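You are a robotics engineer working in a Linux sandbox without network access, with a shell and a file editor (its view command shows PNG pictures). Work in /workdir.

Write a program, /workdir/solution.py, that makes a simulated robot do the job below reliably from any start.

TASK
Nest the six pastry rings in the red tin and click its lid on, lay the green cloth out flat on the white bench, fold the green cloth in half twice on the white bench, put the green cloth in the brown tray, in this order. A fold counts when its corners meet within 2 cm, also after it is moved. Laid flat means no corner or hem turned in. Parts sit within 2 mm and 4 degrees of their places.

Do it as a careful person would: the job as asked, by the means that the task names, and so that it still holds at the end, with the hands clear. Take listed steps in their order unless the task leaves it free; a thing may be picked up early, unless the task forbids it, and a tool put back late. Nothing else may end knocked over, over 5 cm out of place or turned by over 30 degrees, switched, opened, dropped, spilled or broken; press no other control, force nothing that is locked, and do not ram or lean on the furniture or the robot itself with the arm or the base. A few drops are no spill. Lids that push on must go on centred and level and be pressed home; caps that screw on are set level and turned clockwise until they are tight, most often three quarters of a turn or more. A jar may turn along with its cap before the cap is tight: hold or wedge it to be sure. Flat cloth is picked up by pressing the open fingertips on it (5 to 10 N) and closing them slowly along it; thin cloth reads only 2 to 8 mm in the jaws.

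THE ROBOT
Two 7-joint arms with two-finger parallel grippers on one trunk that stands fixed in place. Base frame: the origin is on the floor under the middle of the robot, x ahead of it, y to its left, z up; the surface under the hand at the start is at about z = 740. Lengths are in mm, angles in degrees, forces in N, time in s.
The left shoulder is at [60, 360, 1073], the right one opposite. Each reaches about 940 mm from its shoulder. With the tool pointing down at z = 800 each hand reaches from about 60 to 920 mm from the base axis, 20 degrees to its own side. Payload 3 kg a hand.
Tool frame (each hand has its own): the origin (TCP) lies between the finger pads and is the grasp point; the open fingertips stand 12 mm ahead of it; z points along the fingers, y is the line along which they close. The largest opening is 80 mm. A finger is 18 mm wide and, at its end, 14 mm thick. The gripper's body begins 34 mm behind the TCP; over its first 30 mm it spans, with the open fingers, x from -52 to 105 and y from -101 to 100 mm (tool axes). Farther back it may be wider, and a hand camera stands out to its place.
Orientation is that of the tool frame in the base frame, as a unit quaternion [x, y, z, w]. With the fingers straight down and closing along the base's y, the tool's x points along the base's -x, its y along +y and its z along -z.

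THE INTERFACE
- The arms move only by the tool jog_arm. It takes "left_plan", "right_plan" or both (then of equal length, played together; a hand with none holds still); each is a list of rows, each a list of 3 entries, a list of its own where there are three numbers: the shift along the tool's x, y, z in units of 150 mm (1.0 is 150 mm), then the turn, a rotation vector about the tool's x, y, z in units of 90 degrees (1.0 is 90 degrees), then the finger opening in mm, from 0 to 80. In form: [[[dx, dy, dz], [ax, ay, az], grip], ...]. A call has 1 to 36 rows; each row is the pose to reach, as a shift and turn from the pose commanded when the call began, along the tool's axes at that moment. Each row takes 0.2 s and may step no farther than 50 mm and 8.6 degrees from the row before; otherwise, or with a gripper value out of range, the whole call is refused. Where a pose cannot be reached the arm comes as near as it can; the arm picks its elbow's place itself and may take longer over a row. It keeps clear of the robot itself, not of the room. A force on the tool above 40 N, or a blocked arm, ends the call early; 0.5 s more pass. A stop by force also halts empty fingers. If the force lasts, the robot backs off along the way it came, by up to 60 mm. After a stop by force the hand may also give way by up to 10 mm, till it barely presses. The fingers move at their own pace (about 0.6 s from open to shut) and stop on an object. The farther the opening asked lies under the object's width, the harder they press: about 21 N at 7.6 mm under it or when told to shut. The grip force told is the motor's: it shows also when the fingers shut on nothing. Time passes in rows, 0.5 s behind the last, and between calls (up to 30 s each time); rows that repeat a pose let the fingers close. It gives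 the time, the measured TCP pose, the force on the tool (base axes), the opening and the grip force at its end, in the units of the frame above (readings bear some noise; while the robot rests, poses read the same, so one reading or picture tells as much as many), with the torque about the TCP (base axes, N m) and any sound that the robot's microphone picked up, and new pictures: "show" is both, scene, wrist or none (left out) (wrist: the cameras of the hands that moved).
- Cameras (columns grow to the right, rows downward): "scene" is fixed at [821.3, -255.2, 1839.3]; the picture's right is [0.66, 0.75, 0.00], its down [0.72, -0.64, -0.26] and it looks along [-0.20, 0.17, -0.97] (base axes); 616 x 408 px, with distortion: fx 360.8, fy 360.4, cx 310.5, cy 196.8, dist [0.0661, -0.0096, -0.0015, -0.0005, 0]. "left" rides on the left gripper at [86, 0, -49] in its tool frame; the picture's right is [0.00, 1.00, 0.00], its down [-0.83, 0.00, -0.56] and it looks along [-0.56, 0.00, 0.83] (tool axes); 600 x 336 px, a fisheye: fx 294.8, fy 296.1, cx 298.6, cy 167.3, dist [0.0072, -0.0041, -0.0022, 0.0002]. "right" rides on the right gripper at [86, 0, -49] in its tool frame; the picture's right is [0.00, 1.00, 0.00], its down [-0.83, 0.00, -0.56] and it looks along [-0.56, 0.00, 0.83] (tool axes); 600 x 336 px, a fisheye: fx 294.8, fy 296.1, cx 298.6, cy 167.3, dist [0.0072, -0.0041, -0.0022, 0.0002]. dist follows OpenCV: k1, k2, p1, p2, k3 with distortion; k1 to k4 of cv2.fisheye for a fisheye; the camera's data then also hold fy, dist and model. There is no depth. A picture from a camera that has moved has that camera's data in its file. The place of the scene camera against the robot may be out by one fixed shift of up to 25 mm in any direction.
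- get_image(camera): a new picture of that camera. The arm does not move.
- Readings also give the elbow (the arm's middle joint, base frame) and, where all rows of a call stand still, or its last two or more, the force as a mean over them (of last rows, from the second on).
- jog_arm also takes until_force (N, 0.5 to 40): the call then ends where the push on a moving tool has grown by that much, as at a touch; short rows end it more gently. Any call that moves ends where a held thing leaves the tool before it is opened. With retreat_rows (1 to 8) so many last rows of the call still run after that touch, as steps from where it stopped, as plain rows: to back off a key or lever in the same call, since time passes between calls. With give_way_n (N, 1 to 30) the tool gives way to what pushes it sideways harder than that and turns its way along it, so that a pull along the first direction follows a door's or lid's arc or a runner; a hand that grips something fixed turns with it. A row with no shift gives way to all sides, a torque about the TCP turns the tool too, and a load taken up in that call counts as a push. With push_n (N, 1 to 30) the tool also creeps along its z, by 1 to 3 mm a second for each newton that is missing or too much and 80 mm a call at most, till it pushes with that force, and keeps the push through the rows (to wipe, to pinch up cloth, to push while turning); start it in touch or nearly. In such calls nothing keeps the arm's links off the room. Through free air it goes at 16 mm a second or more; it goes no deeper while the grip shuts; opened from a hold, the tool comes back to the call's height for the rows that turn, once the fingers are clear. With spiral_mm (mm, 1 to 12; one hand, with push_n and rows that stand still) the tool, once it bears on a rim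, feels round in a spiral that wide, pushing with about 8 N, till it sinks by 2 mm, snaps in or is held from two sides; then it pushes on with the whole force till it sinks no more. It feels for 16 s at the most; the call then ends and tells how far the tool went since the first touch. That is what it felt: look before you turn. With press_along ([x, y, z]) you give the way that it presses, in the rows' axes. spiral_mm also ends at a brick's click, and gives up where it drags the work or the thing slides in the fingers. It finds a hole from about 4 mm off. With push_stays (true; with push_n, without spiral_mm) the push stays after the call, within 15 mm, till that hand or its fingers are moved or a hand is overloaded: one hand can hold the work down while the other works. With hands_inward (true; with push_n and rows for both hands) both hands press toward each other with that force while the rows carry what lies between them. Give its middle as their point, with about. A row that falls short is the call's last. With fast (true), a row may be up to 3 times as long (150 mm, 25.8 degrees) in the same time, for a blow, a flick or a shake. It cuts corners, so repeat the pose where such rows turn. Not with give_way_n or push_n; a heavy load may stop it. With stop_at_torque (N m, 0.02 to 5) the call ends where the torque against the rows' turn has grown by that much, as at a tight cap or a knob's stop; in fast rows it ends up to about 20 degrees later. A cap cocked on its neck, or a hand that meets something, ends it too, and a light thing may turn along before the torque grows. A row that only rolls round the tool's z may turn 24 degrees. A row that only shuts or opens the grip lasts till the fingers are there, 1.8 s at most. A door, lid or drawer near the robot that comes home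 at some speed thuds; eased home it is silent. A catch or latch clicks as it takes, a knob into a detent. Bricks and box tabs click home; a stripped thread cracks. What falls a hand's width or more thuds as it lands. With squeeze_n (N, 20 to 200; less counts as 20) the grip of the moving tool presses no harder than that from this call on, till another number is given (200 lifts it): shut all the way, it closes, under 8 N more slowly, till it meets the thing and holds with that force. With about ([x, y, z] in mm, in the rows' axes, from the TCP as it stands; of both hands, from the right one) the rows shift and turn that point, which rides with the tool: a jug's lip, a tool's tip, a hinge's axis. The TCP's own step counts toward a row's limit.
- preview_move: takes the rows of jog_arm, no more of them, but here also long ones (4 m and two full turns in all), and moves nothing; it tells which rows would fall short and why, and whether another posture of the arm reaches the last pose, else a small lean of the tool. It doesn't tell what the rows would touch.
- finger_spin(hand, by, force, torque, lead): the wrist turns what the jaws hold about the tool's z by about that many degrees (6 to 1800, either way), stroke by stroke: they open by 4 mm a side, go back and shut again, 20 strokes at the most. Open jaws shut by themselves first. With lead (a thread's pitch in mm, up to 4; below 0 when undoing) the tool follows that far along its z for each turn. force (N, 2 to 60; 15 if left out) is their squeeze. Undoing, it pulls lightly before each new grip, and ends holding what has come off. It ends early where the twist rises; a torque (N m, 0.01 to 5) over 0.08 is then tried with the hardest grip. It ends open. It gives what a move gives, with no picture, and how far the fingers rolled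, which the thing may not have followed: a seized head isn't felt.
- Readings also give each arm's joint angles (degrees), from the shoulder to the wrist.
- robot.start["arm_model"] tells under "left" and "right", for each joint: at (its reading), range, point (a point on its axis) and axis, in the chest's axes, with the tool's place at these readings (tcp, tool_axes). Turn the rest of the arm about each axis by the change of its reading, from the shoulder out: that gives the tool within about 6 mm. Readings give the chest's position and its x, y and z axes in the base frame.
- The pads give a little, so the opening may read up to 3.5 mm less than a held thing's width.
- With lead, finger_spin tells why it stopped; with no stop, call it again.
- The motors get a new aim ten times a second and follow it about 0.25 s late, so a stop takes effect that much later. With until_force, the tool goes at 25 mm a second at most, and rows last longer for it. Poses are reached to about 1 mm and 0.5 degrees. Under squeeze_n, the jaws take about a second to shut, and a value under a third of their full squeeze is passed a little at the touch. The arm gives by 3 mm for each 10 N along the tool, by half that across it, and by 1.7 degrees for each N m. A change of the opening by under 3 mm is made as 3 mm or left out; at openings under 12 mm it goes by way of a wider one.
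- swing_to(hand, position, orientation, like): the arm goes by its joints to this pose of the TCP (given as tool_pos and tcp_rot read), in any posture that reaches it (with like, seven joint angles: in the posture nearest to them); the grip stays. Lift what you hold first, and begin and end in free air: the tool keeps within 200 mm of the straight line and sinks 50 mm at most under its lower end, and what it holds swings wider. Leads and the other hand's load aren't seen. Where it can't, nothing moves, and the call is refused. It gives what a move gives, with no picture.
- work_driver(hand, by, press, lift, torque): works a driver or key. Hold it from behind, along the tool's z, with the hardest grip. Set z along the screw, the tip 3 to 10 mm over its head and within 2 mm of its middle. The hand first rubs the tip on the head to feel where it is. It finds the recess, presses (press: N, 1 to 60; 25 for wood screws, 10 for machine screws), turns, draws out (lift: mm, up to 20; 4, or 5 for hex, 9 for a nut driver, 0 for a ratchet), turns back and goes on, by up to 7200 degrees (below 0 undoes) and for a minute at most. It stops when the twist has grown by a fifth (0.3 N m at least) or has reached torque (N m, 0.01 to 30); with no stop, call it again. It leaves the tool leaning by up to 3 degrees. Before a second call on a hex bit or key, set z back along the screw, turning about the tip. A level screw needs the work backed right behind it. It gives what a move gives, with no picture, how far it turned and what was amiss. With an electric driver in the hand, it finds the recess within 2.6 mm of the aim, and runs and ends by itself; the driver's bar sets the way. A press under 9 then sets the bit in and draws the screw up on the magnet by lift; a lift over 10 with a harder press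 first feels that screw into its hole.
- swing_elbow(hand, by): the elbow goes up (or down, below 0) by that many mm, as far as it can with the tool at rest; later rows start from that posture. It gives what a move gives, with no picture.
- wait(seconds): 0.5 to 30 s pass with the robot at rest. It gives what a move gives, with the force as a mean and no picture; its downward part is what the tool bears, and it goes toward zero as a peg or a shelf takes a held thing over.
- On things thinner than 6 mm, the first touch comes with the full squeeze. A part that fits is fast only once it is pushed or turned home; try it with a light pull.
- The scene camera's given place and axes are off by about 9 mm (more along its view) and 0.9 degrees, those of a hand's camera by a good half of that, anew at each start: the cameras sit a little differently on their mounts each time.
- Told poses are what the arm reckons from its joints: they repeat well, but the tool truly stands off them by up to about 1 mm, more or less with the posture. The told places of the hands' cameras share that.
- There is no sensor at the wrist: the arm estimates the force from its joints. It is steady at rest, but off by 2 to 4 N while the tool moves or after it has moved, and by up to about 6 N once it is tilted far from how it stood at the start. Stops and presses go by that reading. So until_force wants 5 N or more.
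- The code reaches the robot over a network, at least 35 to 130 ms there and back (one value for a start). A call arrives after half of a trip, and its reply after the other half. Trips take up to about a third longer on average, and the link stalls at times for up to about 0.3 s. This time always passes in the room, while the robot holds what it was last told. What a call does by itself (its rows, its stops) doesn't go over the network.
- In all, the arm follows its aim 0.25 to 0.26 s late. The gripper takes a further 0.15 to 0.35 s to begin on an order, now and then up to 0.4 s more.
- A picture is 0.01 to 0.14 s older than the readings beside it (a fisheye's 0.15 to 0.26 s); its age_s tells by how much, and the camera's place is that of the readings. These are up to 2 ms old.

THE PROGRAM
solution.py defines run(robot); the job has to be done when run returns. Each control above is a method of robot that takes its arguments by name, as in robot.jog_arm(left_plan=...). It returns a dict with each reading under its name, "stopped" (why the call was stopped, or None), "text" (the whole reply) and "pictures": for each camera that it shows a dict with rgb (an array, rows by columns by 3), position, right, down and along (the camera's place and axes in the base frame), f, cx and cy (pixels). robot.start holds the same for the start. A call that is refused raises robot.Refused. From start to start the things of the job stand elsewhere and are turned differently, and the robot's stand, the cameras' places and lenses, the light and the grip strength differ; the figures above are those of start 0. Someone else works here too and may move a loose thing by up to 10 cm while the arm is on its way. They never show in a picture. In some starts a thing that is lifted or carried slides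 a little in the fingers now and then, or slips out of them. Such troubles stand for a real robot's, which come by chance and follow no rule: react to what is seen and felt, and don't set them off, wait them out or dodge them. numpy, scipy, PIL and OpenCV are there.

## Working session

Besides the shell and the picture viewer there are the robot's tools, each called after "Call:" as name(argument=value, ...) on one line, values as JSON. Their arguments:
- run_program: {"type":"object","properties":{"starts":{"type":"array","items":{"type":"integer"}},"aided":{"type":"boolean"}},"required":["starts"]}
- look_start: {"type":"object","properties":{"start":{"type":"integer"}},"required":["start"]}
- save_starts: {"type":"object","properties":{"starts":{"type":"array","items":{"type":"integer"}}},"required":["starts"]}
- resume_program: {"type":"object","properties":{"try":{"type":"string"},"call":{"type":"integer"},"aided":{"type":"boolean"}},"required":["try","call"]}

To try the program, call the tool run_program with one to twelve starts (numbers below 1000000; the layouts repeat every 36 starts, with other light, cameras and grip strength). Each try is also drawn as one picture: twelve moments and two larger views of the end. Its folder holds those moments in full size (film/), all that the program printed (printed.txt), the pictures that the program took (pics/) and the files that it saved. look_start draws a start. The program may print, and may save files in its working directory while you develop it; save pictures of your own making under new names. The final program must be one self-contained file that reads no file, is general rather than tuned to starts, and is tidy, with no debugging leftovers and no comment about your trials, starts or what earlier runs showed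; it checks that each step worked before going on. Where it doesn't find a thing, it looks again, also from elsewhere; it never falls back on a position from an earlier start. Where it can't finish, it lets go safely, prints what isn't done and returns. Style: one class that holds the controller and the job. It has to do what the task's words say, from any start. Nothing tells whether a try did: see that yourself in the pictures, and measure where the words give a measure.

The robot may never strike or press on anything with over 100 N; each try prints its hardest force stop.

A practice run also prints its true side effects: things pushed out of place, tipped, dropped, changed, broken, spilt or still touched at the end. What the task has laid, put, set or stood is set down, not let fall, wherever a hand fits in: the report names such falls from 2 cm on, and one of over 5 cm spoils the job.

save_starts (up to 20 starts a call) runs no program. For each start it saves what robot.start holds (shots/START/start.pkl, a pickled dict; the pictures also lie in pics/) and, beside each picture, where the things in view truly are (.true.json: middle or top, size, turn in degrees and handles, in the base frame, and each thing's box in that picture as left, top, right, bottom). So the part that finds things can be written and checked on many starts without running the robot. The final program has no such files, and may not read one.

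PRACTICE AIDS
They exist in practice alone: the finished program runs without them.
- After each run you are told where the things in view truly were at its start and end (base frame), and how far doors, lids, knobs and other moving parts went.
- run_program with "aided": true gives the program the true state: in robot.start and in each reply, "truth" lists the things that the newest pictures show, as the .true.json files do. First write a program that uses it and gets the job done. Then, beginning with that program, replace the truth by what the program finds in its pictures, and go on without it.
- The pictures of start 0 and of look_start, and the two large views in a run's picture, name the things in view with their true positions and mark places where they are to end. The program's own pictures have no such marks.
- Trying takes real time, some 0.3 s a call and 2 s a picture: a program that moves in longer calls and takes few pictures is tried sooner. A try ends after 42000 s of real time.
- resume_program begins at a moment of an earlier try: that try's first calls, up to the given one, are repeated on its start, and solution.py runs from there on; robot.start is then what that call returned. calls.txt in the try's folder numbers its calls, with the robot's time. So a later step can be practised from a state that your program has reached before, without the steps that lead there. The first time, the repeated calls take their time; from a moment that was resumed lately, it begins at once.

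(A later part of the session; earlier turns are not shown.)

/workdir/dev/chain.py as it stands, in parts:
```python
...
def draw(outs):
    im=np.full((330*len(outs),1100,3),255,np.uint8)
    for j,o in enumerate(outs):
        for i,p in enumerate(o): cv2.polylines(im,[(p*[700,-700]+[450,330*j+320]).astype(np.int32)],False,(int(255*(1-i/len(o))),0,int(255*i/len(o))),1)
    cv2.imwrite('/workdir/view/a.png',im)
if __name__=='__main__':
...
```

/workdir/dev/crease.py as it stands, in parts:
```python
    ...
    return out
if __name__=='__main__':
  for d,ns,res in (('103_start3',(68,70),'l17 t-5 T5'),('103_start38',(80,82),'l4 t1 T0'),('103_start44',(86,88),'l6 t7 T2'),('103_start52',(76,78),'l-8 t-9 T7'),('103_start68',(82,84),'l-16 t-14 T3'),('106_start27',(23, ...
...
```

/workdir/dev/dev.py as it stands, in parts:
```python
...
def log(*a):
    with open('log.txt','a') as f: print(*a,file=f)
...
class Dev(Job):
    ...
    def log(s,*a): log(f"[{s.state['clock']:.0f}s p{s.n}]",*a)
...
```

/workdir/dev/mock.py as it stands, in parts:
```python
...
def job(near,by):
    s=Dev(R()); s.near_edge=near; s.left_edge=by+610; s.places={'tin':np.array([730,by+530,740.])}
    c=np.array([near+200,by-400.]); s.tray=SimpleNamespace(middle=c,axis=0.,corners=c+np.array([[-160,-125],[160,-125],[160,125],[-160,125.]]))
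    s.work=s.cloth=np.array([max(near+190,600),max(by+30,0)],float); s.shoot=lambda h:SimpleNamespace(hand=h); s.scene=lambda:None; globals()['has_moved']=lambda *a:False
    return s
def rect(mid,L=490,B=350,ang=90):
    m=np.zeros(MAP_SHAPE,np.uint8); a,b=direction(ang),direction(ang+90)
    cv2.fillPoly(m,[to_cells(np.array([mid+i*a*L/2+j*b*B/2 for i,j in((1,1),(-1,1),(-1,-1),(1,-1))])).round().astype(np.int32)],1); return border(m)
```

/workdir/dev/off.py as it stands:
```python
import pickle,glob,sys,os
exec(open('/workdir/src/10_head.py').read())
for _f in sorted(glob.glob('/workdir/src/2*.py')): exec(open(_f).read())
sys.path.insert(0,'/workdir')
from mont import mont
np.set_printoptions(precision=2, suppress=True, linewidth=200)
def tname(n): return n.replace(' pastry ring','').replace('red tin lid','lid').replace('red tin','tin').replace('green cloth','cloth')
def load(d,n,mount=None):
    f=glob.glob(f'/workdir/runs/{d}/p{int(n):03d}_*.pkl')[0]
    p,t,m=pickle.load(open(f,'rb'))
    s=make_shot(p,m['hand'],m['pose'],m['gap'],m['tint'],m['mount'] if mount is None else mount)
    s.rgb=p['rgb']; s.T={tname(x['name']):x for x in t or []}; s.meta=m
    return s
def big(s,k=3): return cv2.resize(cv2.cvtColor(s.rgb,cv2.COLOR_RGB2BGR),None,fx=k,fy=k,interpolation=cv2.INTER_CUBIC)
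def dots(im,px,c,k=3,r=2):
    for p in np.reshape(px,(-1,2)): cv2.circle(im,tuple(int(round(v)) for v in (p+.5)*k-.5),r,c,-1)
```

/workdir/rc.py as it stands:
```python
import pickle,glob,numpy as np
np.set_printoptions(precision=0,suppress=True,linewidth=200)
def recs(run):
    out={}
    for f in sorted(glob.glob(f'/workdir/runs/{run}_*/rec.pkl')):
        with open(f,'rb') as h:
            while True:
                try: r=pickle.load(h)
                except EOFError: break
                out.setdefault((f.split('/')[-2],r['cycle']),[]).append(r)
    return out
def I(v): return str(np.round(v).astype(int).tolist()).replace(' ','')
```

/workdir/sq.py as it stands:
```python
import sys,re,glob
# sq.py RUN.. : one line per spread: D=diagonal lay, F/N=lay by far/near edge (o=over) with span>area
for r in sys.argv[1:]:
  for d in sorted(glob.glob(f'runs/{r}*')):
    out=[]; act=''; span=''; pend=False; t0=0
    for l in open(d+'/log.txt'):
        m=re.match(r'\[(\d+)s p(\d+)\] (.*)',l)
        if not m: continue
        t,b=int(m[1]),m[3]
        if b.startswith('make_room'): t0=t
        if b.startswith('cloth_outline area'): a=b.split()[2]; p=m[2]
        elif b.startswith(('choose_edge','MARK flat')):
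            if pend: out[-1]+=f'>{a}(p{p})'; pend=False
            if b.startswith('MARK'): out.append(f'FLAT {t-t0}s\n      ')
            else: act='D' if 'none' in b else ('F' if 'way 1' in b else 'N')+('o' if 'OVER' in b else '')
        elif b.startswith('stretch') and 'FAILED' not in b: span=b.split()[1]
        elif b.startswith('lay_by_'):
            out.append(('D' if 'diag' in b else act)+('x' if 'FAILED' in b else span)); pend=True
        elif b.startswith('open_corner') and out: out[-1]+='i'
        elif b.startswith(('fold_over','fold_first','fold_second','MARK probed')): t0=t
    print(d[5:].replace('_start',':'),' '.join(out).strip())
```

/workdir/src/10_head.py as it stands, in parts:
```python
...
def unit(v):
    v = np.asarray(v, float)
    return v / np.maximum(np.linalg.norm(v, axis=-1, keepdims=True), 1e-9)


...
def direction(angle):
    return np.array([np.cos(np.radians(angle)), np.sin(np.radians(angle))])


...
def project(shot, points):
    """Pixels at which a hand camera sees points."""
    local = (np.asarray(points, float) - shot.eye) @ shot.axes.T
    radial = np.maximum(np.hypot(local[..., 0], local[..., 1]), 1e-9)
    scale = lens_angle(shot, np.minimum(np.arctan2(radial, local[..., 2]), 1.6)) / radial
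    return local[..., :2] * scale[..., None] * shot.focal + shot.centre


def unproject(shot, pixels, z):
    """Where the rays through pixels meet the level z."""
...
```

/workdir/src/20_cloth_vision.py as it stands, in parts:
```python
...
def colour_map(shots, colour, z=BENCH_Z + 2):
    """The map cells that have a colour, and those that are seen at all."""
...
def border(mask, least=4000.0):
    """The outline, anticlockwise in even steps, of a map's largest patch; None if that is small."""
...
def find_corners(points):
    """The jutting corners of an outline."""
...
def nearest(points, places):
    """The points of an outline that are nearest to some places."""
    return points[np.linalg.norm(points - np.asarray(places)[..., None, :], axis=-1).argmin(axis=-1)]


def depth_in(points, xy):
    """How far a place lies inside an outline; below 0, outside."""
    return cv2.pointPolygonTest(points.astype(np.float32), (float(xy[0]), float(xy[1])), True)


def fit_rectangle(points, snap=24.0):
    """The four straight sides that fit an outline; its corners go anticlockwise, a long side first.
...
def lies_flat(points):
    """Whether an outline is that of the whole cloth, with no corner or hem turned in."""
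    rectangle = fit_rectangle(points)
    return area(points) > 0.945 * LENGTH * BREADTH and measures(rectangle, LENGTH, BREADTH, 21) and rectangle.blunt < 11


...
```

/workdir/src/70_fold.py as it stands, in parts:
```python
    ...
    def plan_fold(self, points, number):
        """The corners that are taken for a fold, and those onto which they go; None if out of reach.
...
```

```bash
cd /workdir && python3 sq.py 117 | cut -c1-400; python3 sq.py 112 | cut -c1-400
```

```text
117:144 D489>85(p51) F383>147(p57) N378>156(p61) D548>90(p64) F400>160(p70) N431>165(p73) FLAT 527s
117:147 D564>97(p47) F430i>164(p53) N431>167(p56) FLAT 290s
       D500>86(p104) F381>148(p109) N381>141(p112) D565
117:148 D542>100(p47) F402i>162(p53) N430i>171(p57) FLAT 336s
       D522>86(p102) F432>134(p107) N332>142(p110) F289>130(p113) D513
117:150 Dx D543>93(p58) F431i>155(p64) N432i>173(p69) FLAT 395s
       Dx>33(p121) D565
117:152 D517>97(p52) F402>148(p58) N349>151(p61) D544>97(p64) F407>166(p70) N432>171(p73) FLAT 536s
       D480>100(p107) D536
117:153 D498>104(p61) D547>95(p66) F392ii>162(p73) Fo401>132(p76) D564>98(p79) F407i>167(p86) FLAT 749s
       Dx D479
117:154 D545>95(p57) F432i>156(p64) N431>169(p67) FLAT 328s
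117:157 D565>90(p51) F395>160(p57) N432>171(p61) FLAT 284s
       D546>92(p113) F387ii
117:159 D563>100(p48) F398i>157(p55) N432>169(p59) FLAT 314s
       Dx Dx Dx D565>84(p83) F386i>161(p91) N412>161(p95) D565>95(p98) F400
117:165 D514>96(p56) F386i>169(p62) N431i>171(p66) No432ii>151(p70) N431>171(p73) FLAT 493s
117:173 D564>98(p51) F402i>159(p58) N432i>171(p64) FLAT 370s
       D564>99(p86) F429i>169(p93) Fo432>144(p96) F431>168(p99) FLAT 468s
117:178 D527>60(p52) D516>102(p55) F382ii>161(p62) Fo398>131(p65) Dx D565>57(p69) D564>84(p72) F373>137(p78) N324
112:110 D564>95(p59) F431>162(p64) N432>167(p67) FLAT 256s
       D564>97(p85) F403>167(p91) N432>166(p94) FLAT 301s
       D566>88(p144) F401>154(p149) N429>166(p152) F432>170(p155) FLAT 487s
       D563>88(p172) F401>153(p177) N433
112:116 Dx>50(p53) Dx>44(p57) Dx Dx>50(p65) Dx>50(p70) Dx>44(p75) Dx Dx Dx>64(p85) Dx>49(p89) Dx Dx>47(p100) Dx>51(p105) Dx
112:122 
112:125 D564>98(p53) F431>167(p58) FLAT 196s
       Dx D494>79(p104) D564>83(p109) F355>129(p114) N320>144(p117) D565>97(p120) F372>153(p125) N432i>169(p130) No431i>153(p136) N432>171(p139) FLAT 887s
       D519
112:130 D512>99(p52) F365>127(p58) N307>134(p61) D564>94(p64) F402>145(p70) N355ii>154(p76) Dx>83(p78) D510>100(p82) F431>171(p88) FLAT 955s
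       D541>98(p126) F410i>155(p133) Fo430>143(p136) F432
112:133 D542>87(p57) F429i>158(p63) N411>167(p66) FLAT 341s
       D564>95(p88) F430>167(p93) FLAT 203s
       D504>86(p126) F388i>150(p132) Fo402>131(p135) D565>97(p138) F408>151(p143) N412ii>166(p147) D564>74(p150) F397
112:134 D508>93(p53) D565>95(p59) F431>163(p65) N431>170(p69) FLAT 485s
       D515>91(p101) F405>152(p107) N402i>166(p113) FLAT 339s
       D564>95(p146) F430i>163(p154) Fo432>140(p157) F431i>166(p162) FLAT 467s
112:136 D566>79(p56) F401>149(p62) N404>166(p65) FLAT 296s
       D564>98(p97) F397ii>165(p105) Fo431>135(p108) F432>172(p112) FLAT 466s
       D565>80(p145) Fx D530>90(p151) F396>149(p157) N351>148(p160) D564>94(p163) F399
112:138 D562>95(p53) F395>150(p59) N434>167(p62) FLAT 300s
       D545>92(p94) F409>158(p99) N432i>167(p104) No413>143(p107) N431>161(p110) F432>166(p114) FLAT 520s
       D565>94(p147) F400>158(p152) N430i>169(p156) No431>154(p159) N430i>170(p163) FLAT 479s
112:139 D513>86(p49) F402>155(p55) N368>140(p58) D564>97(p61) F430>168(p66) FLAT 412s
       D565>80(p98) F408i>153(p104) Fo400>130(p107) D564>96(p110) F387>162(p116) N429i>166(p121) F401>156(p125) N431>167(p128) FLAT 750s
       Dx Dx D564
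112:141 D566>101(p69) F431i>168(p75) FLAT 237s
       D535>97(p122) F431>146(p127) N405i>166(p131) FLAT 391s
112:143 D538>86(p48) F409>159(p53) N431>171(p56) FLAT 272s
       F431i>166(p72) Fo430i>151(p76) F432>169(p79) FLAT 276s
       Dx>57(p123) D564>99(p126) F432>155(p131) N364>155(p134) Fx D500>85(p138) F408>164(p143) N431i>169(p147) No431ii>152(p151) N433
```

```bash
cd /workdir && sed -n '60,68p;152,162p' runs/117_start148/log.txt | cut -c1-200; echo; sed -n '36,42p;48,56p;202,208p' runs/117_start152/log.txt | cut -c1-200; grep -B3 -A1 "passed its limit" runs/112_start*/log.txt | cut -c1-190 | sed -e 's/runs.112_start//; s/log.txt//' | head -60
```

```text
      mid [610.6 109.5] ax 85 L [475.1 478.5] B [344.1 342. ] rough 6 blunt 4
      own [[465,359,741],[805,322,741],[762,-152,745],[419,-106,743]] nn 346 all 591 open 0.93 top 758
[519s p53] choose_edge [461.7 372.1] [ 419.9 -104.6] way -1.0 flaw 11 
[531s p55] touch right z 754.4 Fz 4
[536s p55] pinch right [446.6 -82.3 754.2  39.2  -0.3   0. ] Fz 6 gap 2.2
[541s p55] touch left z 754.2 Fz 0
[544s p55]   ! stopped in row 6 (left hand): the force on the tool passed its limit at 57 N (the readings are from after the stop); the commanded pose is now the measured one
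[544s p55] pinch left [482.6 344.9 754.  -53.2   0.    0. ] Fz 4 gap 26.2
[556s p55] stretch 430 gaps 2.6 2.2 F [ 0.2 -6.4 -1.1] [1.5 2.8 2.8]
[1019s p106] lay_by_edge 
[1028s p107] cloth_outline area 134 (601,-161 a102 b6) (770,-172 a65 b5) (793,318 a72 b7) (446,265 a86 b6)
      mid [630.2  73.9] ax -86 L [498.8 391.4] B [344.8 268.7] rough 23 blunt 21
      own [[794,320,746],[448,266,752],[589,-161,741],[755,-107,741]] nn 350 all 523 open 0.76 top 785
[1028s p107] choose_edge [446.3 264.7] [ 524.  -109.8] way -1.0 flaw 34 
[1040s p109] touch left z 754.4 Fz 1
[1045s p109] pinch left [474.9 245.4 754.1 -34.6  -0.3   0.1] Fz 3 gap 2.4
[1047s p109]   ! stopped in row 2 (left hand): the force on the tool passed its limit at 81 N (the readings are from after the stop); the commanded pose is now the measured one
[1053s p109] touch right z 754.8 Fz 3
[1056s p109] pinch right [554.4 -80.  754.8  44.1  -0.2  -0.3] Fz 7 gap 2.6
[1065s p109] stretch 332 gaps 2.2 2.6 F [ 0.7 -7.6  0.1] [1.  1.4 1.6]

[386s p51] touch right z 755.1 Fz 2
[391s p51] pinch right [632.4  30.5 754.8 121.2  -0.4  -0.2] Fz 7 gap 11.0
[400s p51] stretch 517 gaps 4.3 8.4 F [ 1.5 -1.3 -0.9] [0.9 1.8 1.6]
[408s p51] lay gaps 4.3 8.4 [376.1 297.9 762.5 -90.2   1.8  -9.9] [ 376.7 -220.1  762.4   90.     0.2    0. ]
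[419s p51]   ! stopped in row 2 (left hand): the force on the tool passed its limit at 49 N (the readings are from after the stop); the commanded pose is now the measured one
[420s p51] lay_by_diagonal 
[433s p52] cloth_outline area 97 (371,-238 a51 b15) (631,-39 a90 b4) (613,146 a88 b3) (360,338 a41 b15)
   seam p54 [547.3  70.3] 126 0.095
[447s p54] choose_edge [359.9 337.7] [631.2 -39. ] way 1.0 flaw 35 
[465s p56] touch right z 754.1 Fz 2
[468s p56] pinch right [598.1 -33.4 753.8 171.2   0.2  -0. ] Fz 10 gap 2.6
[474s p56]   ! stopped in row 7 (left hand): the force on the tool passed its limit at 40 N (the readings are from after the stop); the commanded pose is now the measured one
[474s p56] touch left z 754.9 Fz -1
[477s p56]   ! stopped in row 10 (left hand): the force on the tool passed its limit at 76 N (the readings are from after the stop); the commanded pose is now the measured one
[477s p56] pinch left [364.1 304.5 754.9 -82.5  24.    0. ] Fz -1 gap 3.5
[489s p56] stretch 402 gaps 3.5 2.6 F [ 0.9 -2.7 -2.1] [0.7 4.5 0.7]
[1182s p111] touch right z 753.9 Fz 3
[1186s p111] pinch right [604.3 -25.2 753.6  83.8  -0.3  -0.2] Fz 7 gap 2.6
[1193s p111] stretch 536 gaps 2.9 2.6 F [ 1.4 -0.2 -0.6] [0.9 2.1 1.3]
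[1201s p111] lay gaps 2.9 2.6 [377.  307.1 762.7 -90.4   1.4  -9.8] [ 375.6 -229.6  763.8   90.3    0.1    0.1]
[1207s p111]   ! stopped in row 2 (left hand): the force on the tool passed its limit at 58 N (the readings are from after the stop); the commanded pose is now the measured one
[1208s p111] lay_by_diagonal 
[1208s p111] Traceback (most recent call last):
110/-[471s p63] touch left z 754.4 Fz 2
110/-[474s p63] pinch left [ 735.2  112.7  754.2 -167.3    0.1    0.1] Fz 8 gap 2.4
110/-[480s p63] touch right z 754.2 Fz 1
110/:[484s p63]   ! stopped in row 10 (right hand): the force on the tool passed its limit at 70 N (the readings are from after the stop); the commanded pose is now the 
110/-[484s p63] pinch right [ 525.4 -255.2  752.1   74.2    0.     0. ] Fz 2 gap 2.6
--
116/-[402s p52] touch left z 753.8 Fz 2
116/-[412s p52] pinch left [558.1  98.6 754.8 -91.   -0.2   0.4] Fz 7 gap 4.9
116/-[419s p52] stretch 565 gaps 2.6 2.6 F [-1.8 -2.6  0.7] [ 0.   1.6 -0.8]
116/:[421s p52]   ! stopped in row 7 (left hand): the force on the tool passed its limit at 197 N (the readings are from after the stop); the commanded pose is now the m
116/:[422s p52]   ! stopped in row 3 (left hand): the force on the tool passed its limit at 167 N (the readings are from after the stop); the commanded pose is now the m
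116/-[422s p52] lay FAILED the hands were held up
--
116/-      mid [579.8 217.1] ax 89 L [531.6 531.8] B [145.1 163.7] rough 74 blunt 87
116/-      own [[564,470,925],[557,320,742],[547,-56,741],[592,74,744]] nn 237 all 558 open 0.28 top 942
116/-[472s p54] touch right z 753.0 Fz 1
116/:[474s p54]   ! stopped in row 7 (right hand): the force on the tool passed its limit at 40 N (the readings are from after the stop); the commanded pose is now the m
116/-[474s p54] pinch right [557.5 -15.8 752.6  76.8   0.    0. ] Fz 1 gap 20.0
--
116/-[504s p55] touch left z 755.1 Fz 2
116/-[509s p55] pinch left [665.4  84.6 754.6 -80.   -0.3  -0. ] Fz 8 gap 3.2
116/-[517s p55] stretch 565 gaps 2.9 10.1 F [-0.9 -4.   0.7] [2.2 1.1 0.2]
116/:[518s p55]   ! stopped in row 7 (right hand): the force on the tool passed its limit at 245 N (the readings are from after the stop); the commanded pose is now the 
116/:[521s p55]   ! stopped in row 3 (left hand): the force on the tool passed its limit at 102 N (the readings are from after the stop); the commanded pose is now the m
116/-[521s p55] lay FAILED the hands were held up
116/-[521s p55] lay_by_diagonal FAILED the hands were held up
116/:[522s p55]   ! stopped in row 3 (right hand): the force on the tool passed its limit at 76 N (the readings are from after the stop); the commanded pose is now the m
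116/-[524s p55] put_down 
--
116/-[627s p60] touch right z 756.8 Fz 1
116/-[631s p60] pinch right [583.1  52.8 756.2  37.    0.    0. ] Fz 7 gap 2.9
116/-[640s p60] stretch 483 gaps 2.6 2.9 F [ 1.4 -4.7 -0.5] [0.1 2.5 0.1]
116/:[642s p60]   ! stopped in row 8 (right hand): the force on the tool passed its limit at 228 N (the readings are from after the stop); the commanded pose is now the 
116/:[643s p60]   ! stopped in row 1 (right hand): the force on the tool passed its limit at 74 N (the readings are from after the stop); the commanded pose is now the m
116/-[643s p60] lay FAILED the hands were held up
--
116/-[737s p64] touch right z 753.1 Fz -0
116/-[741s p64] pinch right [683.1  13.6 753.  111.5  -0.1  -0.1] Fz 7 gap 2.9
116/-[749s p64] stretch 533 gaps 3.5 2.9 F [-0.5 -1.3 -0.2] [0.4 2.5 0.3]
116/:[751s p64]   ! stopped in row 7 (left hand): the force on the tool passed its limit at 677 N (the readings are from after the stop); the commanded pose is now the m
116/:[752s p64]   ! stopped in row 4 (left hand): the force on the tool passed its limit at 101 N (the readings are from after the stop); the commanded pose is now the m
116/-[752s p64] lay FAILED the hands were held up
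--
116/-[845s p68] touch right z 755.8 Fz 1
116/-[849s p68] pinch right [581.1  13.8 755.   60.7  -0.3   0.1] Fz 7 gap 3.5
116/-[856s p68] stretch 492 gaps 2.3 3.2 F [ 1.4 -3.9  1.2] [0.1 0.7 0.1]
116/:[858s p68]   ! stopped in row 7 (right hand): the force on the tool passed its limit at 445 N (the readings are from after the stop); the commanded pose is now the 
116/:[859s p68]   ! stopped in row 1 (left hand): the force on the tool passed its limit at 229 N (the readings are from after the stop); the commanded pose is now the m
116/-[859s p68] lay FAILED the hands were held up
116/-[859s p68] lay_by_diagonal FAILED the hands were held up
116/:[860s p68]   ! stopped in row 2 (right hand): the force on the tool passed its limit at 88 N (the readings are from after the stop); the commanded pose is now the m
116/-[861s p68] put_down 
--
116/-[965s p73] touch left z 753.8 Fz 2
116/-[971s p73] pinch left [ 603.5   68.7  753.7 -110.6    0.2    0.1] Fz 8 gap 2.6
116/-[980s p73] stretch 566 gaps 2.6 1.7 F [ 0.1 -4.  -1.1] [ 0.7  1.9 -0.9]
116/:[982s p73]   ! stopped in row 7 (left hand): the force on the tool passed its limit at 218 N (the readings are from after the stop); the commanded pose is now the m
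116/:[982s p73]   ! stopped in row 1 (left hand): the force on the tool passed its limit at 40 N (the readings are from after the stop); the commanded pose is now the me
116/-[982s p73] lay FAILED the hands were held up
116/-[982s p73] lay_by_diagonal FAILED the hands were held up
```

```bash
cd /workdir && for r in 09[0-9] 10[0-9] 11[0-9]; do grep -H -A1 "passed its limit" runs/${r}_start*/log.txt 2>/dev/null | grep -v "112_start116" | sed -e 's/runs.//; s/log.txt//; s/the force on the tool passed its limit at//; s/(the readings.*//' | cut -c1-150 | grep -v '^--'; done | head -70; cat runs/1[01][0-9]_start*/log.txt | grep -c '\] pinch '
```

```text
100_start0/:[1057s p85]   ! stopped in row 8 (left hand):  57 N 
100_start0/-[1060s p86] cloth_outline area 163 (505,-215 a89 b5) (856,-207 a88 b4) (835,265 a74 b4) (507,269 a82 b3)
100_start0/:[1155s p93]   ! stopped in row 9 (left hand):  61 N 
100_start0/-[1158s p94] cloth_outline area 163 (466,-205 a88 b4) (818,-206 a93 b5) (818,272 a74 b1) (490,284 a83 b4)
100_start0/:[1319s p105]   ! stopped in row 9 (left hand):  49 N 
100_start0/-[1322s p106] cloth_outline area 163 (496,-214 a89 b4) (844,-199 a106 b2) (834,270 a78 b0) (508,277 a83 b2)
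100_start0/:[1419s p113]   ! stopped in row 9 (left hand):  55 N 
100_start0/-[1422s p114] cloth_outline area 162 (469,-212 a87 b5) (815,-205 a100 b5) (811,270 a76 b2) (488,281 a85 b2)
100_start10/:[124s p27]   ! stopped in row 1 (left hand):  100 N 
100_start10/-[351s p61]   ! heard: snap
100_start11/:[254s p38]   ! stopped in row 1 (left hand):  40 N 
100_start11/-[287s p42]   ! heard: snap
100_start27/:[1135s p86]   ! stopped in row 8 (left hand):  40 N 
100_start27/-[1135s p86] touch left z 752.5 Fz -0
100_start29/:[424s p50]   ! stopped in row 3 (left hand):  40 N 
100_start29/-[425s p50] lay_by_diagonal 
100_start32/:[1156s p90]   ! stopped in row 3 (left hand):  41 N 
100_start32/-[1157s p90] lay_by_diagonal 
100_start8/:[392s p50]   ! stopped in row 8 (right hand):  137 N 
100_start8/-[399s p50] lay gaps 2.5 3.0 [445.4 295.4 763.3 -90.2  -0.   -0.5] [ 446.4 -215.9  764.8   90.3   -0.1    0.2]
100_start8/:[526s p53]   ! stopped in row 8 (left hand):  180 N 
100_start8/:[526s p53]   ! stopped in row 1 (right hand):  176 N 
100_start8/-[526s p53] lay FAILED the hands were held up
100_start8/:[679s p57]   ! stopped in row 8 (right hand):  145 N 
100_start8/:[680s p57]   ! stopped in row 1 (right hand):  40 N 
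100_start8/-[680s p57] lay FAILED the hands were held up
100_start8/:[1101s p74]   ! stopped in row 1 (left hand):  55 N 
100_start8/-[1107s p74] touch right z 753.9 Fz 3
103_start3/:[109s p19]   ! stopped in row 1 (left hand):  40 N 
103_start3/-[273s p43]   ! heard: snap
103_start36/:[104s p18]   ! stopped in row 1 (left hand):  40 N 
103_start36/-[302s p46]   ! heard: snap
103_start36/:[788s p69]   ! stopped in row 3 (right hand):  40 N 
103_start36/-[789s p69] lay_by_diagonal 
103_start44/:[515s p54]   ! stopped in row 2 (left hand):  48 N 
103_start44/-[516s p54] lay_by_diagonal 
103_start44/:[683s p60]   ! stopped in row 7 (left hand):  65 N 
103_start44/-[688s p60] lay_by_diagonal 
103_start57/:[1354s p111]   ! stopped in row 3 (left hand):  42 N 
103_start57/-[1355s p111] lay_by_diagonal 
106_start27/:[727s p6]   ! stopped in row 23 (right hand):  40 N 
106_start27/-[727s p6] pinch left [ 434.7 -109.   756.1   -0.9   -8.    -0.4] Fz -0 gap 3.1 right [ 745.9 -110.4  755.3  179.1    8.1    0.2] Fz 1 gap
107_start76/:[872s p68]   ! stopped in row 4 (left hand):  44 N 
107_start76/-[877s p68] lay_by_edge 
107_start78/:[1060s p83]   ! stopped in row 1 (right hand):  52 N 
107_start78/-[1064s p83] touch left z 754.5 Fz -1
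107_start87/:[475s p60]   ! stopped in row 8 (right hand):  40 N 
107_start87/-[475s p60] touch right z 752.4 Fz 0
107_start90/:[525s p56]   ! stopped in row 3 (left hand):  40 N 
107_start90/-[526s p56] lay_by_diagonal 
107_start90/:[939s p102]   ! stopped in row 3 (left hand):  40 N 
107_start90/-[940s p102] lay_by_diagonal 
107_start92/:[498s p60]   ! stopped in row 3 (left hand):  40 N 
107_start92/-[499s p60] lay_by_diagonal 
107_start95/:[520s p61]   ! stopped in row 1 (left hand):  42 N 
107_start95/-[520s p61] touch right z 763.7 Fz 2
107_start95/:[578s p63]   ! stopped in row 5 (left hand):  57 N 
107_start95/-[578s p63] pinch left [415.5 194.7 754.2 -46.8  -0.1   0. ] Fz 5 gap 35.6
107_start96/:[1055s p87]   ! stopped in row 3 (right hand):  40 N 
107_start96/-[1056s p87] lay_by_diagonal 
112_start110/:[484s p63]   ! stopped in row 10 (right hand):  70 N 
112_start110/-[484s p63] pinch right [ 525.4 -255.2  752.1   74.2    0.     0. ] Fz 2 gap 2.6
112_start125/:[1877s p183]   ! stopped in row 3 (right hand):  40 N 
112_start125/-[1878s p183] lay_by_diagonal 
112_start130/:[955s p76]   ! stopped in row 4 (left hand):  63 N 
112_start130/-[955s p76] pinch left [443.6 237.9 754.2 -48.7  -0.3  -0. ] Fz -2 gap 46.1
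112_start133/:[1170s p125]   ! stopped in row 3 (left hand):  45 N 
112_start133/-[1172s p125]   ! hardest press of base, trunk or arm so far: 41 N
112_start139/:[1204s p109]   ! stopped in row 1 (left hand):  40 N 
112_start139/-[1206s p109] lay_by_diagonal 
1377
```

```bash
cd /workdir && grep -A3 "fold1" runs/117_start153/log.txt | cut -c1-200; grep -B1 -A3 "MARK flat\|fold1" runs/117_start144/log.txt | cut -c1-200; cat dev/mock.py; cat /tmp/m7.py
```

```text
[1260s p107] MARK fold1 L[523,149,6] T-L[-3,-8,-3] l[859,80,11] t-l[-3,6,0] nn 9 top 14
[1269s p108] cloth_outline area 87 (475,-94 a88 b4) (829,-149 a81 b7) (863,82 a90 b7) (522,151 a85 b4)
      mid [672.1  -2.6] ax -10 L [358.8 347.9] B [233.2 249.8] rough 8 blunt 4
      own [[523,149,746],[859,80,751],[856,86,751],[520,141,743]] nn 9 all 345 open 0.5 top 754
[802s p73] spread 
[802s p74] MARK flat own [[453,284,740],[800,294,741],[808,-194,755],[464,-180,741]] nn 347 all 596 open 0.94 top 755
[812s p78] MARK inspect 1 1 est 0 P 1.00 true 0 xy 0 err [[0,2,4]]
[821s p81] MARK inspect -1 1 est 0 P 1.00 true 0 xy 0 err [[-1,3,2]]
[821s p81] plan 0 182 178
--
[891s p93] fold_over 
[891s p94] MARK fold1 L[442,103,-4] T-L[3,-9,5] l[793,128,1] t-l[-15,-2,8] nn 17 top 16
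[900s p95] cloth_outline area 88 (458,-142 a89 b2) (824,-112 a86 b5) (794,132 a91 b4) (442,102 a89 b4)
      mid [629.5  -5. ] ax 5 L [367.4 353.2] B [245.5 244.3] rough 5 blunt 5
      own [[442,103,736],[793,128,741],[778,126,749],[445,94,741]] nn 17 all 352 open 0.51 top 756
# crude dry run of the cloth motions: perfect arm, no pictures
import sys,types,numpy as np,pickle
src=open('/workdir/solution.py').read(); import os; os.chdir('/tmp'); exec(src)
class R:
    class Refused(Exception): pass
    def __init__(s): s.start=pickle.load(open('/workdir/shots/10/start.pkl','rb')); s.st=dict(s.start); s.short=0; s.bad=[]
    def jog_arm(s,fast=False,**k):
        st=dict(s.st); n=0
        for h in HANDS:
            rows=k.get(h+'_plan')
            if not rows: continue
            n=len(rows); assert 1<=n<=36,n
            a=np.array([[0]*6]+[[*r[0],*r[1]] for r in rows],float); d=np.diff(a,axis=0); m=3 if fast else 1
            assert np.linalg.norm(d[:,:3],axis=1).max()*150<=50*m+.01,('long row',np.linalg.norm(d[:,:3],axis=1).max()*150)
            rr=Rotation.from_rotvec(a[:,3:]*90,degrees=True); assert np.degrees((rr[:-1].inv()*rr[1:]).magnitude()).max()<=8.6*m,('turn',np.degrees((rr[:-1].inv()*rr[1:]).magnitude()))
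            A=Rotation.from_quat(st[h+'_tcp_rot']); p0=np.array(st[h+'_tool_pos']); y0=Dev.me.pose(h)[3]
            for i in range(1,n+1):
                p=p0+A.apply(a[i,:3]*150); B=A*rr[i]; e=Rotation.from_matrix(B.as_matrix()@DOWN).as_euler('ZYX',degrees=True); y0+=wrap(e[0]-y0)
                sl=Dev.me.slack(h,np.r_[p,y0,e[1:]])
                if sl<-2: s.short=min(s.short,sl); s.bad.append((round(sl),h,p.round().tolist(),round(y0),e[1:].round().tolist()))
            st[h+'_tool_pos']=p.tolist(); st[h+'_tcp_rot']=B.as_quat().tolist(); st[h+'_finger_gap']=max(rows[-1][2],2.4)
            q=list(st[h+'_joint angles']); q[6]=SIDE[h]*(y0-Dev.me.bearing(h,p)); st[h+'_joint angles']=q
        st['clock']+=n*.2+.6; st['stopped']=None; st['text']=''; s.st=st; return st
def job(near,by):
    s=Dev(R()); s.near_edge=near; s.left_edge=by+610; s.places={'tin':np.array([730,by+530,740.])}
    c=np.array([near+200,by-400.]); s.tray=SimpleNamespace(middle=c,axis=0.,corners=c+np.array([[-160,-125],[160,-125],[160,125],[-160,125.]]))
    s.work=s.cloth=np.array([max(near+190,600),max(by+30,0)],float); s.shoot=lambda h:SimpleNamespace(hand=h); s.scene=lambda:None; globals()['has_moved']=lambda *a:False
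    return s
def rect(mid,L=490,B=350,ang=90):
    m=np.zeros(MAP_SHAPE,np.uint8); a,b=direction(ang),direction(ang+90)
    cv2.fillPoly(m,[to_cells(np.array([mid+i*a*L/2+j*b*B/2 for i,j in((1,1),(-1,1),(-1,-1),(1,-1))])).round().astype(np.int32)],1); return border(m)
exec(open('/workdir/dev/mock.py').read())
import time
pic=pickle.load(open('/workdir/shots/10/start.pkl','rb'))['pictures']['left']
def render(s,h):
    pose=s.pose(h); A=tool_axes(pose); p=dict(pic,position=pose[:3]+A@CAMERA,right=A@[0,1,0],down=A@[-.829,0,-.559],along=A@[-.559,0,.829],rgb=np.full((336,600,3),200,np.uint8))
    shot=make_shot(p,h,pose,s.gap(h),np.ones(3),np.full(7,1e-9))
    xy=unproject(shot,np.indices((336,600))[::-1].transpose(1,2,0),742.)[...,:2]-s.mid
    m=(np.abs(xy@direction(s.ang))<s.L/2)&(np.abs(xy@direction(s.ang+90))<s.B/2); p['rgb'][m]=(40,140,90)
    return make_shot(p,h,pose,s.gap(h),np.ones(3),np.full(7,1e-9))
globals()['mapimg']=lambda *a:None; Dev.last=None; Dev.limit=9999; Dev.until=0; Dev.variant=0
for near,by,dx,ang in ((320,-10,0,88),(470,-60,20,85),(220,-110,-80,92),(420,-110,10,93)):
    s=job(near,by); s.work=s.cloth=np.array([np.clip(near+220,600,660),max(by+30,0)],float); s.places['tin'][1]=by+550
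    s.mid=np.array([s.work[0]+dx,75.]); s.ang=ang; s.L,s.B=490,350; s.shoot=lambda h:render(s,h)
    hv=s.halve; pn=s.pinch
    def pinch(poses,pins):
        print('  pinch',*poses.values()); pn(poses,pins)
        if s.number==0: s.mid=s.mid+direction(ang)*(122-s.fold.drawn); s.L=246
        else: s.mid=s.mid+direction(ang+90)*87; s.B=176
    s.pinch=pinch; fo=s.fold_over
    def fold_over(f,*a): s.fold=f; r=fo(f,*a); print('  end',s.pose(LEFT),s.pose(RIGHT),*[I(v) for v in r.values()]); return r
    s.fold_over=fold_over
    p=s.see_cloth(); t=s.state['clock']; print(near,lies_flat(p),s.plan_fold(p,0) is not None)
    try: s.fold_twice(p)
    except Failed as e: print('Failed',e)
    print(' time',s.state['clock']-t,'bad',len(s.robot.bad),sorted(s.robot.bad)[:2])
```

```bash
cd /workdir && cat > /tmp/k.py <<'EOF'
import glob,re,numpy as np
for f in sorted(glob.glob('/workdir/runs/11[27]_start*/log.txt')):
    t=open(f).read(); m=re.search(r'make_room work \[ *([-\d.]+) +([-\d.]+) *\] near (\d+)',t)
    if not m: continue
    w=float(m[1]); out=[]
    for k in re.finditer(r'MARK flat own (\S+)',t):
        o=np.array(eval(k[1])); x=np.sort(o[:,0]); way=re.findall(r'way (-?1)',t[:k.start()])[-1]
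        n=o[np.argsort(o[:,0])[:2]]; n=n[np.argsort(n[:,1])]; d=n[1]-n[0]
        out.append(f"{'N' if way=='-1' else 'F'} {x[:2].mean()-w+175:.0f}/{x[2:].mean()-w-175:.0f} a{np.degrees(np.arctan2(d[1],d[0])):.0f}")
    print(f.split('/')[-2],'work',w,'near',m[3],out)
EOF
python3 /tmp/k.py; cat > /tmp/l.py <<'EOF'
exec(open('/workdir/dev/mock.py').read())
s=job(470,-10); s.places['tin'][1]=540; s.tray.corners[:,1]-=100
for y in (128,100):
  for ang in (80,85,90,95,100):
    ok=[x for x in range(800,900,4) if s.plan_fold(rect(np.array([x,y])-175*direction(ang-90)-122*direction(ang),245,350,ang),1)]
    print(y,ang,ok[-1] if ok else None)
EOF
python3 /tmp/l.py
```

```text
112_start110 work 660.0 near 470 ['N -6/-10 a88', 'N -11/-10 a89', 'F 10/7 a88']
112_start116 work 618.9 near 399 []
112_start125 work 600.0 near 321 ['F 10/2 a86', 'N -10/-11 a88']
112_start130 work 600.0 near 322 ['F 15/1 a90']
112_start133 work 600.0 near 322 ['N -17/-28 a85', 'F 26/19 a87']
112_start134 work 600.0 near 272 ['N -34/-42 a87', 'N -32/-44 a88', 'F 32/15 a84']
112_start136 work 600.0 near 372 ['N -14/-24 a87', 'F 20/4 a88']
112_start138 work 641.2 near 421 ['N -12/-12 a90', 'F 19/16 a85', 'N -9/-14 a88']
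112_start139 work 600.0 near 320 ['F 15/11 a86', 'N -12/-22 a90']
112_start141 work 600.0 near 370 ['F 18/10 a88', 'N 2/-16 a89']
112_start143 work 642.5 near 423 ['N -16/-14 a89', 'F 16/14 a90']
117_start144 work 660.0 near 469 ['N -26/-31 a91']
117_start147 work 600.0 near 322 ['N -12/-13 a87']
117_start148 work 600.0 near 320 ['N -12/-12 a88']
117_start150 work 600.0 near 368 ['N -6/-8 a85']
117_start152 work 600.0 near 222 ['N -92/-92 a89']
117_start153 work 639.4 near 419 ['F 37/23 a87']
117_start154 work 600.0 near 371 ['N -14/-24 a89']
117_start157 work 600.0 near 272 ['N -39/-44 a86']
117_start159 work 600.0 near 322 ['N -16/-22 a86']
117_start165 work 641.0 near 421 ['N -14/-19 a85']
117_start173 work 600.0 near 272 ['N -30/-38 a88', 'F 16/4 a86']
117_start178 work 660.0 near 470 []
128 80 868
128 85 868
128 90 868
128 95 844
128 100 820
100 80 860
100 85 860
100 90 864
100 95 852
100 100 828
```

```bash
cd /workdir && cat > /tmp/n.py <<'EOF'
exec(open('/workdir/dev/off.py').read())
import re
rows=[]
for f in sorted(glob.glob('/workdir/runs/11[27]_start*/log.txt')+glob.glob('/workdir/runs/107_start*/log.txt')):
    t=open(f).read(); d=f.split('/')[-2]
    for m in re.finditer(r'p(\d+)\] cloth_outline area (\d+)',t):
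        if int(m[2])<162: continue
        s=load(d,m[1]); p=border(colour_map([s],'cloth')[0])
        if not lies_flat(p): continue
        acc=f'p{m[1]}] spread' in t
        r=fit_rectangle(p); r0=fit_rectangle(p,snap=0); o=np.array(s.T['cloth']['own_corners'])
        for c,c0 in zip(r.corners,r0.corners):
            k=o[np.argmin(np.linalg.norm(o[:,:2]-c,axis=1))]; w=unit(r.middle-c)
            cs=[q for q in find_corners(p) if np.linalg.norm(q.tip-c)<30]
            rows.append((d,int(m[1]),acc,c,np.linalg.norm(nearest(p,c)-c),np.linalg.norm(nearest(p,c0)-c0),(k[:2]-c)@w,k[2]-740,cs[0].blunt if cs else -1,cs[0].angle if cs else -1,depth_in(p,k[:2])))
pickle.dump(rows,open('/tmp/n.pkl','wb'))
print(len(rows)); A=np.array([r[4:] for r in rows]); print(np.percentile(A,[5,50,90,95],axis=0).round(1))
for r in sorted(rows,key=lambda r:-r[6]):
    if r[6]>9 or r[4]>6.5 or r[7]>12: print(r[0],r[1],'ACC' if r[2] else '   ',r[3].round(),'blunt %.1f b0 %.1f in %.0f z %.0f cb %.1f ang %.0f depth %.0f'%r[4:])
EOF
python3 /tmp/n.py
```

```text
216
[[  0.    0.7  -4.1   1.    1.   77.   -6.7]
 [  2.1   3.6  -0.1   5.    3.5  89.1  -2.5]
 [  4.4   9.6   7.7  14.5   6.4  98.9   4.7]
 [  5.   11.4  12.   16.    7.1 102.2   6.5]]
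107_start96 100     [419. 250.] blunt 7.3 b0 7.3 in 22 z 1 cb 4.2 ang 125 depth 9
107_start96 101     [408. 250.] blunt 10.0 b0 10.0 in 21 z 1 cb 9.4 ang 92 depth 9
107_start84 80     [ 435. -232.] blunt 11.0 b0 11.0 in 20 z 1 cb 6.8 ang 101 depth 9
112_start139 128 ACC [ 751. -173.] blunt 4.5 b0 12.5 in 16 z 1 cb 4.8 ang 102 depth 9
117_start157 60     [755. 285.] blunt 2.9 b0 13.6 in 16 z 1 cb 2.9 ang 107 depth 13
112_start138 162     [456. 292.] blunt 7.5 b0 7.5 in 14 z 16 cb 8.0 ang 88 depth 6
117_start173 99 ACC [792. 305.] blunt 0.0 b0 3.4 in 14 z 1 cb 6.6 ang 90 depth 7
107_start92 74     [759. 231.] blunt 1.7 b0 8.9 in 13 z 1 cb 3.7 ang 100 depth 7
112_start134 160     [813. 302.] blunt 0.0 b0 8.2 in 13 z 14 cb 6.5 ang 93 depth 10
107_start106 69     [489. 240.] blunt 9.2 b0 9.2 in 12 z 11 cb 8.5 ang 89 depth 3
117_start173 63     [744. 301.] blunt 3.0 b0 10.0 in 12 z 1 cb 3.7 ang 90 depth 6
112_start143 79 ACC [ 826. -161.] blunt 0.8 b0 0.8 in 12 z 16 cb 10.0 ang 82 depth 8
107_start92 125 ACC [731. 248.] blunt 5.0 b0 12.8 in 11 z 1 cb 5.0 ang 103 depth 6
117_start152 73 ACC [692. 284.] blunt 4.8 b0 1.8 in 11 z 13 cb 4.8 ang 72 depth 6
107_start106 115 ACC [ 843. -245.] blunt 0.0 b0 0.4 in 10 z 15 cb 5.6 ang 82 depth 6
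117_start144 73 ACC [ 818. -199.] blunt 0.8 b0 1.0 in 10 z 15 cb 0.8 ang 81 depth 5
112_start141 131 ACC [ 419. -171.] blunt 4.1 b0 9.6 in 10 z 21 cb 4.9 ang 101 depth 4
112_start136 65 ACC [ 395. -172.] blunt 4.1 b0 0.3 in 9 z 19 cb 4.1 ang 93 depth 4
112_start134 162 ACC [816. 299.] blunt 0.0 b0 7.5 in 9 z 19 cb 6.6 ang 87 depth 9
112_start133 146     [416. 310.] blunt 9.2 b0 9.2 in 8 z 16 cb 1.7 ang 114 depth -1
112_start139 66 ACC [450. 310.] blunt 5.0 b0 9.6 in 8 z 17 cb 5.0 ang 93 depth 3
112_start141 131 ACC [425. 310.] blunt 3.7 b0 1.6 in 8 z 16 cb 3.7 ang 85 depth 5
117_start153 86 ACC [ 486. -129.] blunt 0.0 b0 10.4 in 7 z 26 cb 5.7 ang 95 depth 5
107_start106 70 ACC [ 854. -232.] blunt 1.5 b0 1.4 in 7 z 16 cb 2.3 ang 91 depth 2
107_start78 96     [ 410. -210.] blunt 0.0 b0 12.7 in 6 z 13 cb 6.1 ang 106 depth 6
112_start134 160     [ 778. -175.] blunt 1.7 b0 0.8 in 6 z 15 cb 1.7 ang 82 depth 2
107_start76 84     [419. 266.] blunt 2.3 b0 0.9 in 6 z 15 cb 2.3 ang 87 depth 3
107_start92 74     [ 763. -259.] blunt 3.1 b0 1.5 in 6 z 15 cb 3.5 ang 75 depth 3
107_start78 97 ACC [ 410. -209.] blunt 0.0 b0 10.9 in 6 z 13 cb 5.3 ang 108 depth 6
107_start106 69     [ 853. -231.] blunt 0.9 b0 0.6 in 5 z 16 cb 3.2 ang 94 depth 3
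112_start138 113     [504. 285.] blunt 0.0 b0 8.7 in 5 z 16 cb 6.3 ang 98 depth 5
112_start138 163 ACC [463. 287.] blunt 0.0 b0 5.5 in 5 z 15 cb 6.1 ang 86 depth 3
117_start148 56     [767. 304.] blunt 7.0 b0 7.0 in 5 z 1 cb 7.6 ang 85 depth -3
112_start134 162 ACC [ 777. -173.] blunt 0.9 b0 0.6 in 4 z 15 cb 0.9 ang 85 depth 2
107_start90 63 ACC [ 440. -237.] blunt 1.0 b0 9.3 in 4 z 15 cb 1.0 ang 86 depth -2
107_start96 100     [ 766. -223.] blunt 0.0 b0 4.4 in 4 z 15 cb 6.4 ang 87 depth 3
117_start173 99 ACC [ 420. -150.] blunt 2.3 b0 3.4 in 4 z 13 cb 2.3 ang 88 depth 1
112_start133 93 ACC [ 436. -148.] blunt 3.7 b0 11.8 in 3 z 14 cb 4.3 ang 96 depth -0
112_start141 75 ACC [ 434. -148.] blunt 4.2 b0 5.5 in 3 z 14 cb 4.2 ang 90 depth -2
117_start173 63     [ 386. -162.] blunt 0.8 b0 3.5 in 3 z 13 cb 0.8 ang 100 depth 3
117_start152 73 ACC [ 330. -197.] blunt 1.5 b0 1.9 in 1 z 13 cb 1.5 ang 90 depth -1
117_start159 58     [777. 261.] blunt 2.5 b0 11.6 in -0 z 13 cb 2.5 ang 109 depth -5
112_start133 146     [764. 322.] blunt 8.5 b0 8.5 in -1 z 1 cb 8.4 ang 79 depth -7
107_start96 101     [ 751. -227.] blunt 1.3 b0 15.6 in -2 z 15 cb 1.3 ang 95 depth -13
```

```bash
cd /workdir && cat > /tmp/o.py <<'EOF'
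exec(open('/workdir/dev/off.py').read())
from rc import recs,I
def crop(s,c,z=745,r=45,k=2):
    g=np.arange(-r,r,1/k); P=np.dstack([c[0]-g[:,None]+0*g, c[1]-g[None,:]+0*g[:,None], np.full((len(g),len(g)),z)])
    px=project(s,P).astype(np.float32); im=cv2.remap(np.ascontiguousarray(s.rgb[...,::-1]),px,None,cv2.INTER_CUBIC)
    return np.clip(im*1.5,0,255).astype(np.uint8)
if __name__=='__main__':
  ims=[]
  for run in ('112','117'):
    for k,rs in recs(run).items():
      ins=[r for r in rs if r['kind']=='inspect'][:2]; f=[r for r in rs if r['kind']=='folded']
      for r,n in zip(ins,'Ll'):
        t=r['true'][n]; w=unit(r['points'].mean(0)-t[:2]); e=(t[:2]-r['mean'][0,:2])@w
        if e>4 or t[2]>751:
          print(k,n,r['n'],'in',round(e),'z',t[2]-740,'est z',round(r['mean'][0,2]-740), I(f[0]['true'][{'L':'T','l':'t'}[n]]-f[0]['true'][n]) if f else '')
          row=[]
          for i in (2,1,0):
            s=load(k[0],r['n']-i); im=crop(s,t); q=unproject(s,project(s,t),745)[:2]-t[:2]
            cv2.circle(im,(int(90-2*q[1]),int(90-2*q[0])),2,(0,0,255),-1); row.append(im)
          cv2.putText(row[0],f"{k[0][9:]}:{r['n']}{n}",(2,12),0,.45,(0,255,255),1); ims.append(np.hstack(row))
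  while len(ims)%3: ims.append(0*ims[0])
  cv2.imwrite('/workdir/view/a.png',np.vstack([np.hstack(ims[i:i+3]) for i in range(0,len(ims),3)]))
EOF
python3 /tmp/o.py
```

```text
('112_start134', 1) L 74 in 2 z 13.0 est z 8 [-22,-95,6]
('112_start134', 2) L 118 in 1 z 12.0 est z 8 [5,-76,11]
('112_start134', 3) l 170 in 11 z 19.0 est z 5 [-21,-77,3]
('112_start136', 2) l 120 in 7 z 12.0 est z 3 [7,-61,-3]
('112_start138', 2) L 119 in 8 z 16.0 est z 4 [-7,-69,-11]
('112_start138', 3) L 168 in 5 z 15.0 est z 5 [-5,-106,-12]
('112_start139', 1) L 71 in 5 z 17.0 est z 4 [-21,-102,-8]
('112_start141', 2) L 136 in 3 z 16.0 est z 9 [-13,-111,4]
('112_start141', 2) l 139 in 0 z 12.0 est z 11 [-16,-121,1]
('117_start150', 1) L 74 in 4 z 17.0 est z 10 [-19,-48,-11]
('117_start152', 1) l 81 in 1 z 13.0 est z 11 [9,-66,13]
('117_start153', 1) l 94 in 6 z 11.0 est z 3 [-3,6,0]
('117_start157', 1) l 69 in 14 z 1.0 est z 8 [2,-24,5]
('117_start159', 1) l 67 in 2 z 13.0 est z 8 
('117_start173', 1) l 72 in 14 z 1.0 est z 4 
('117_start173', 2) l 107 in 15 z 1.0 est z 4 [4,19,10]
```

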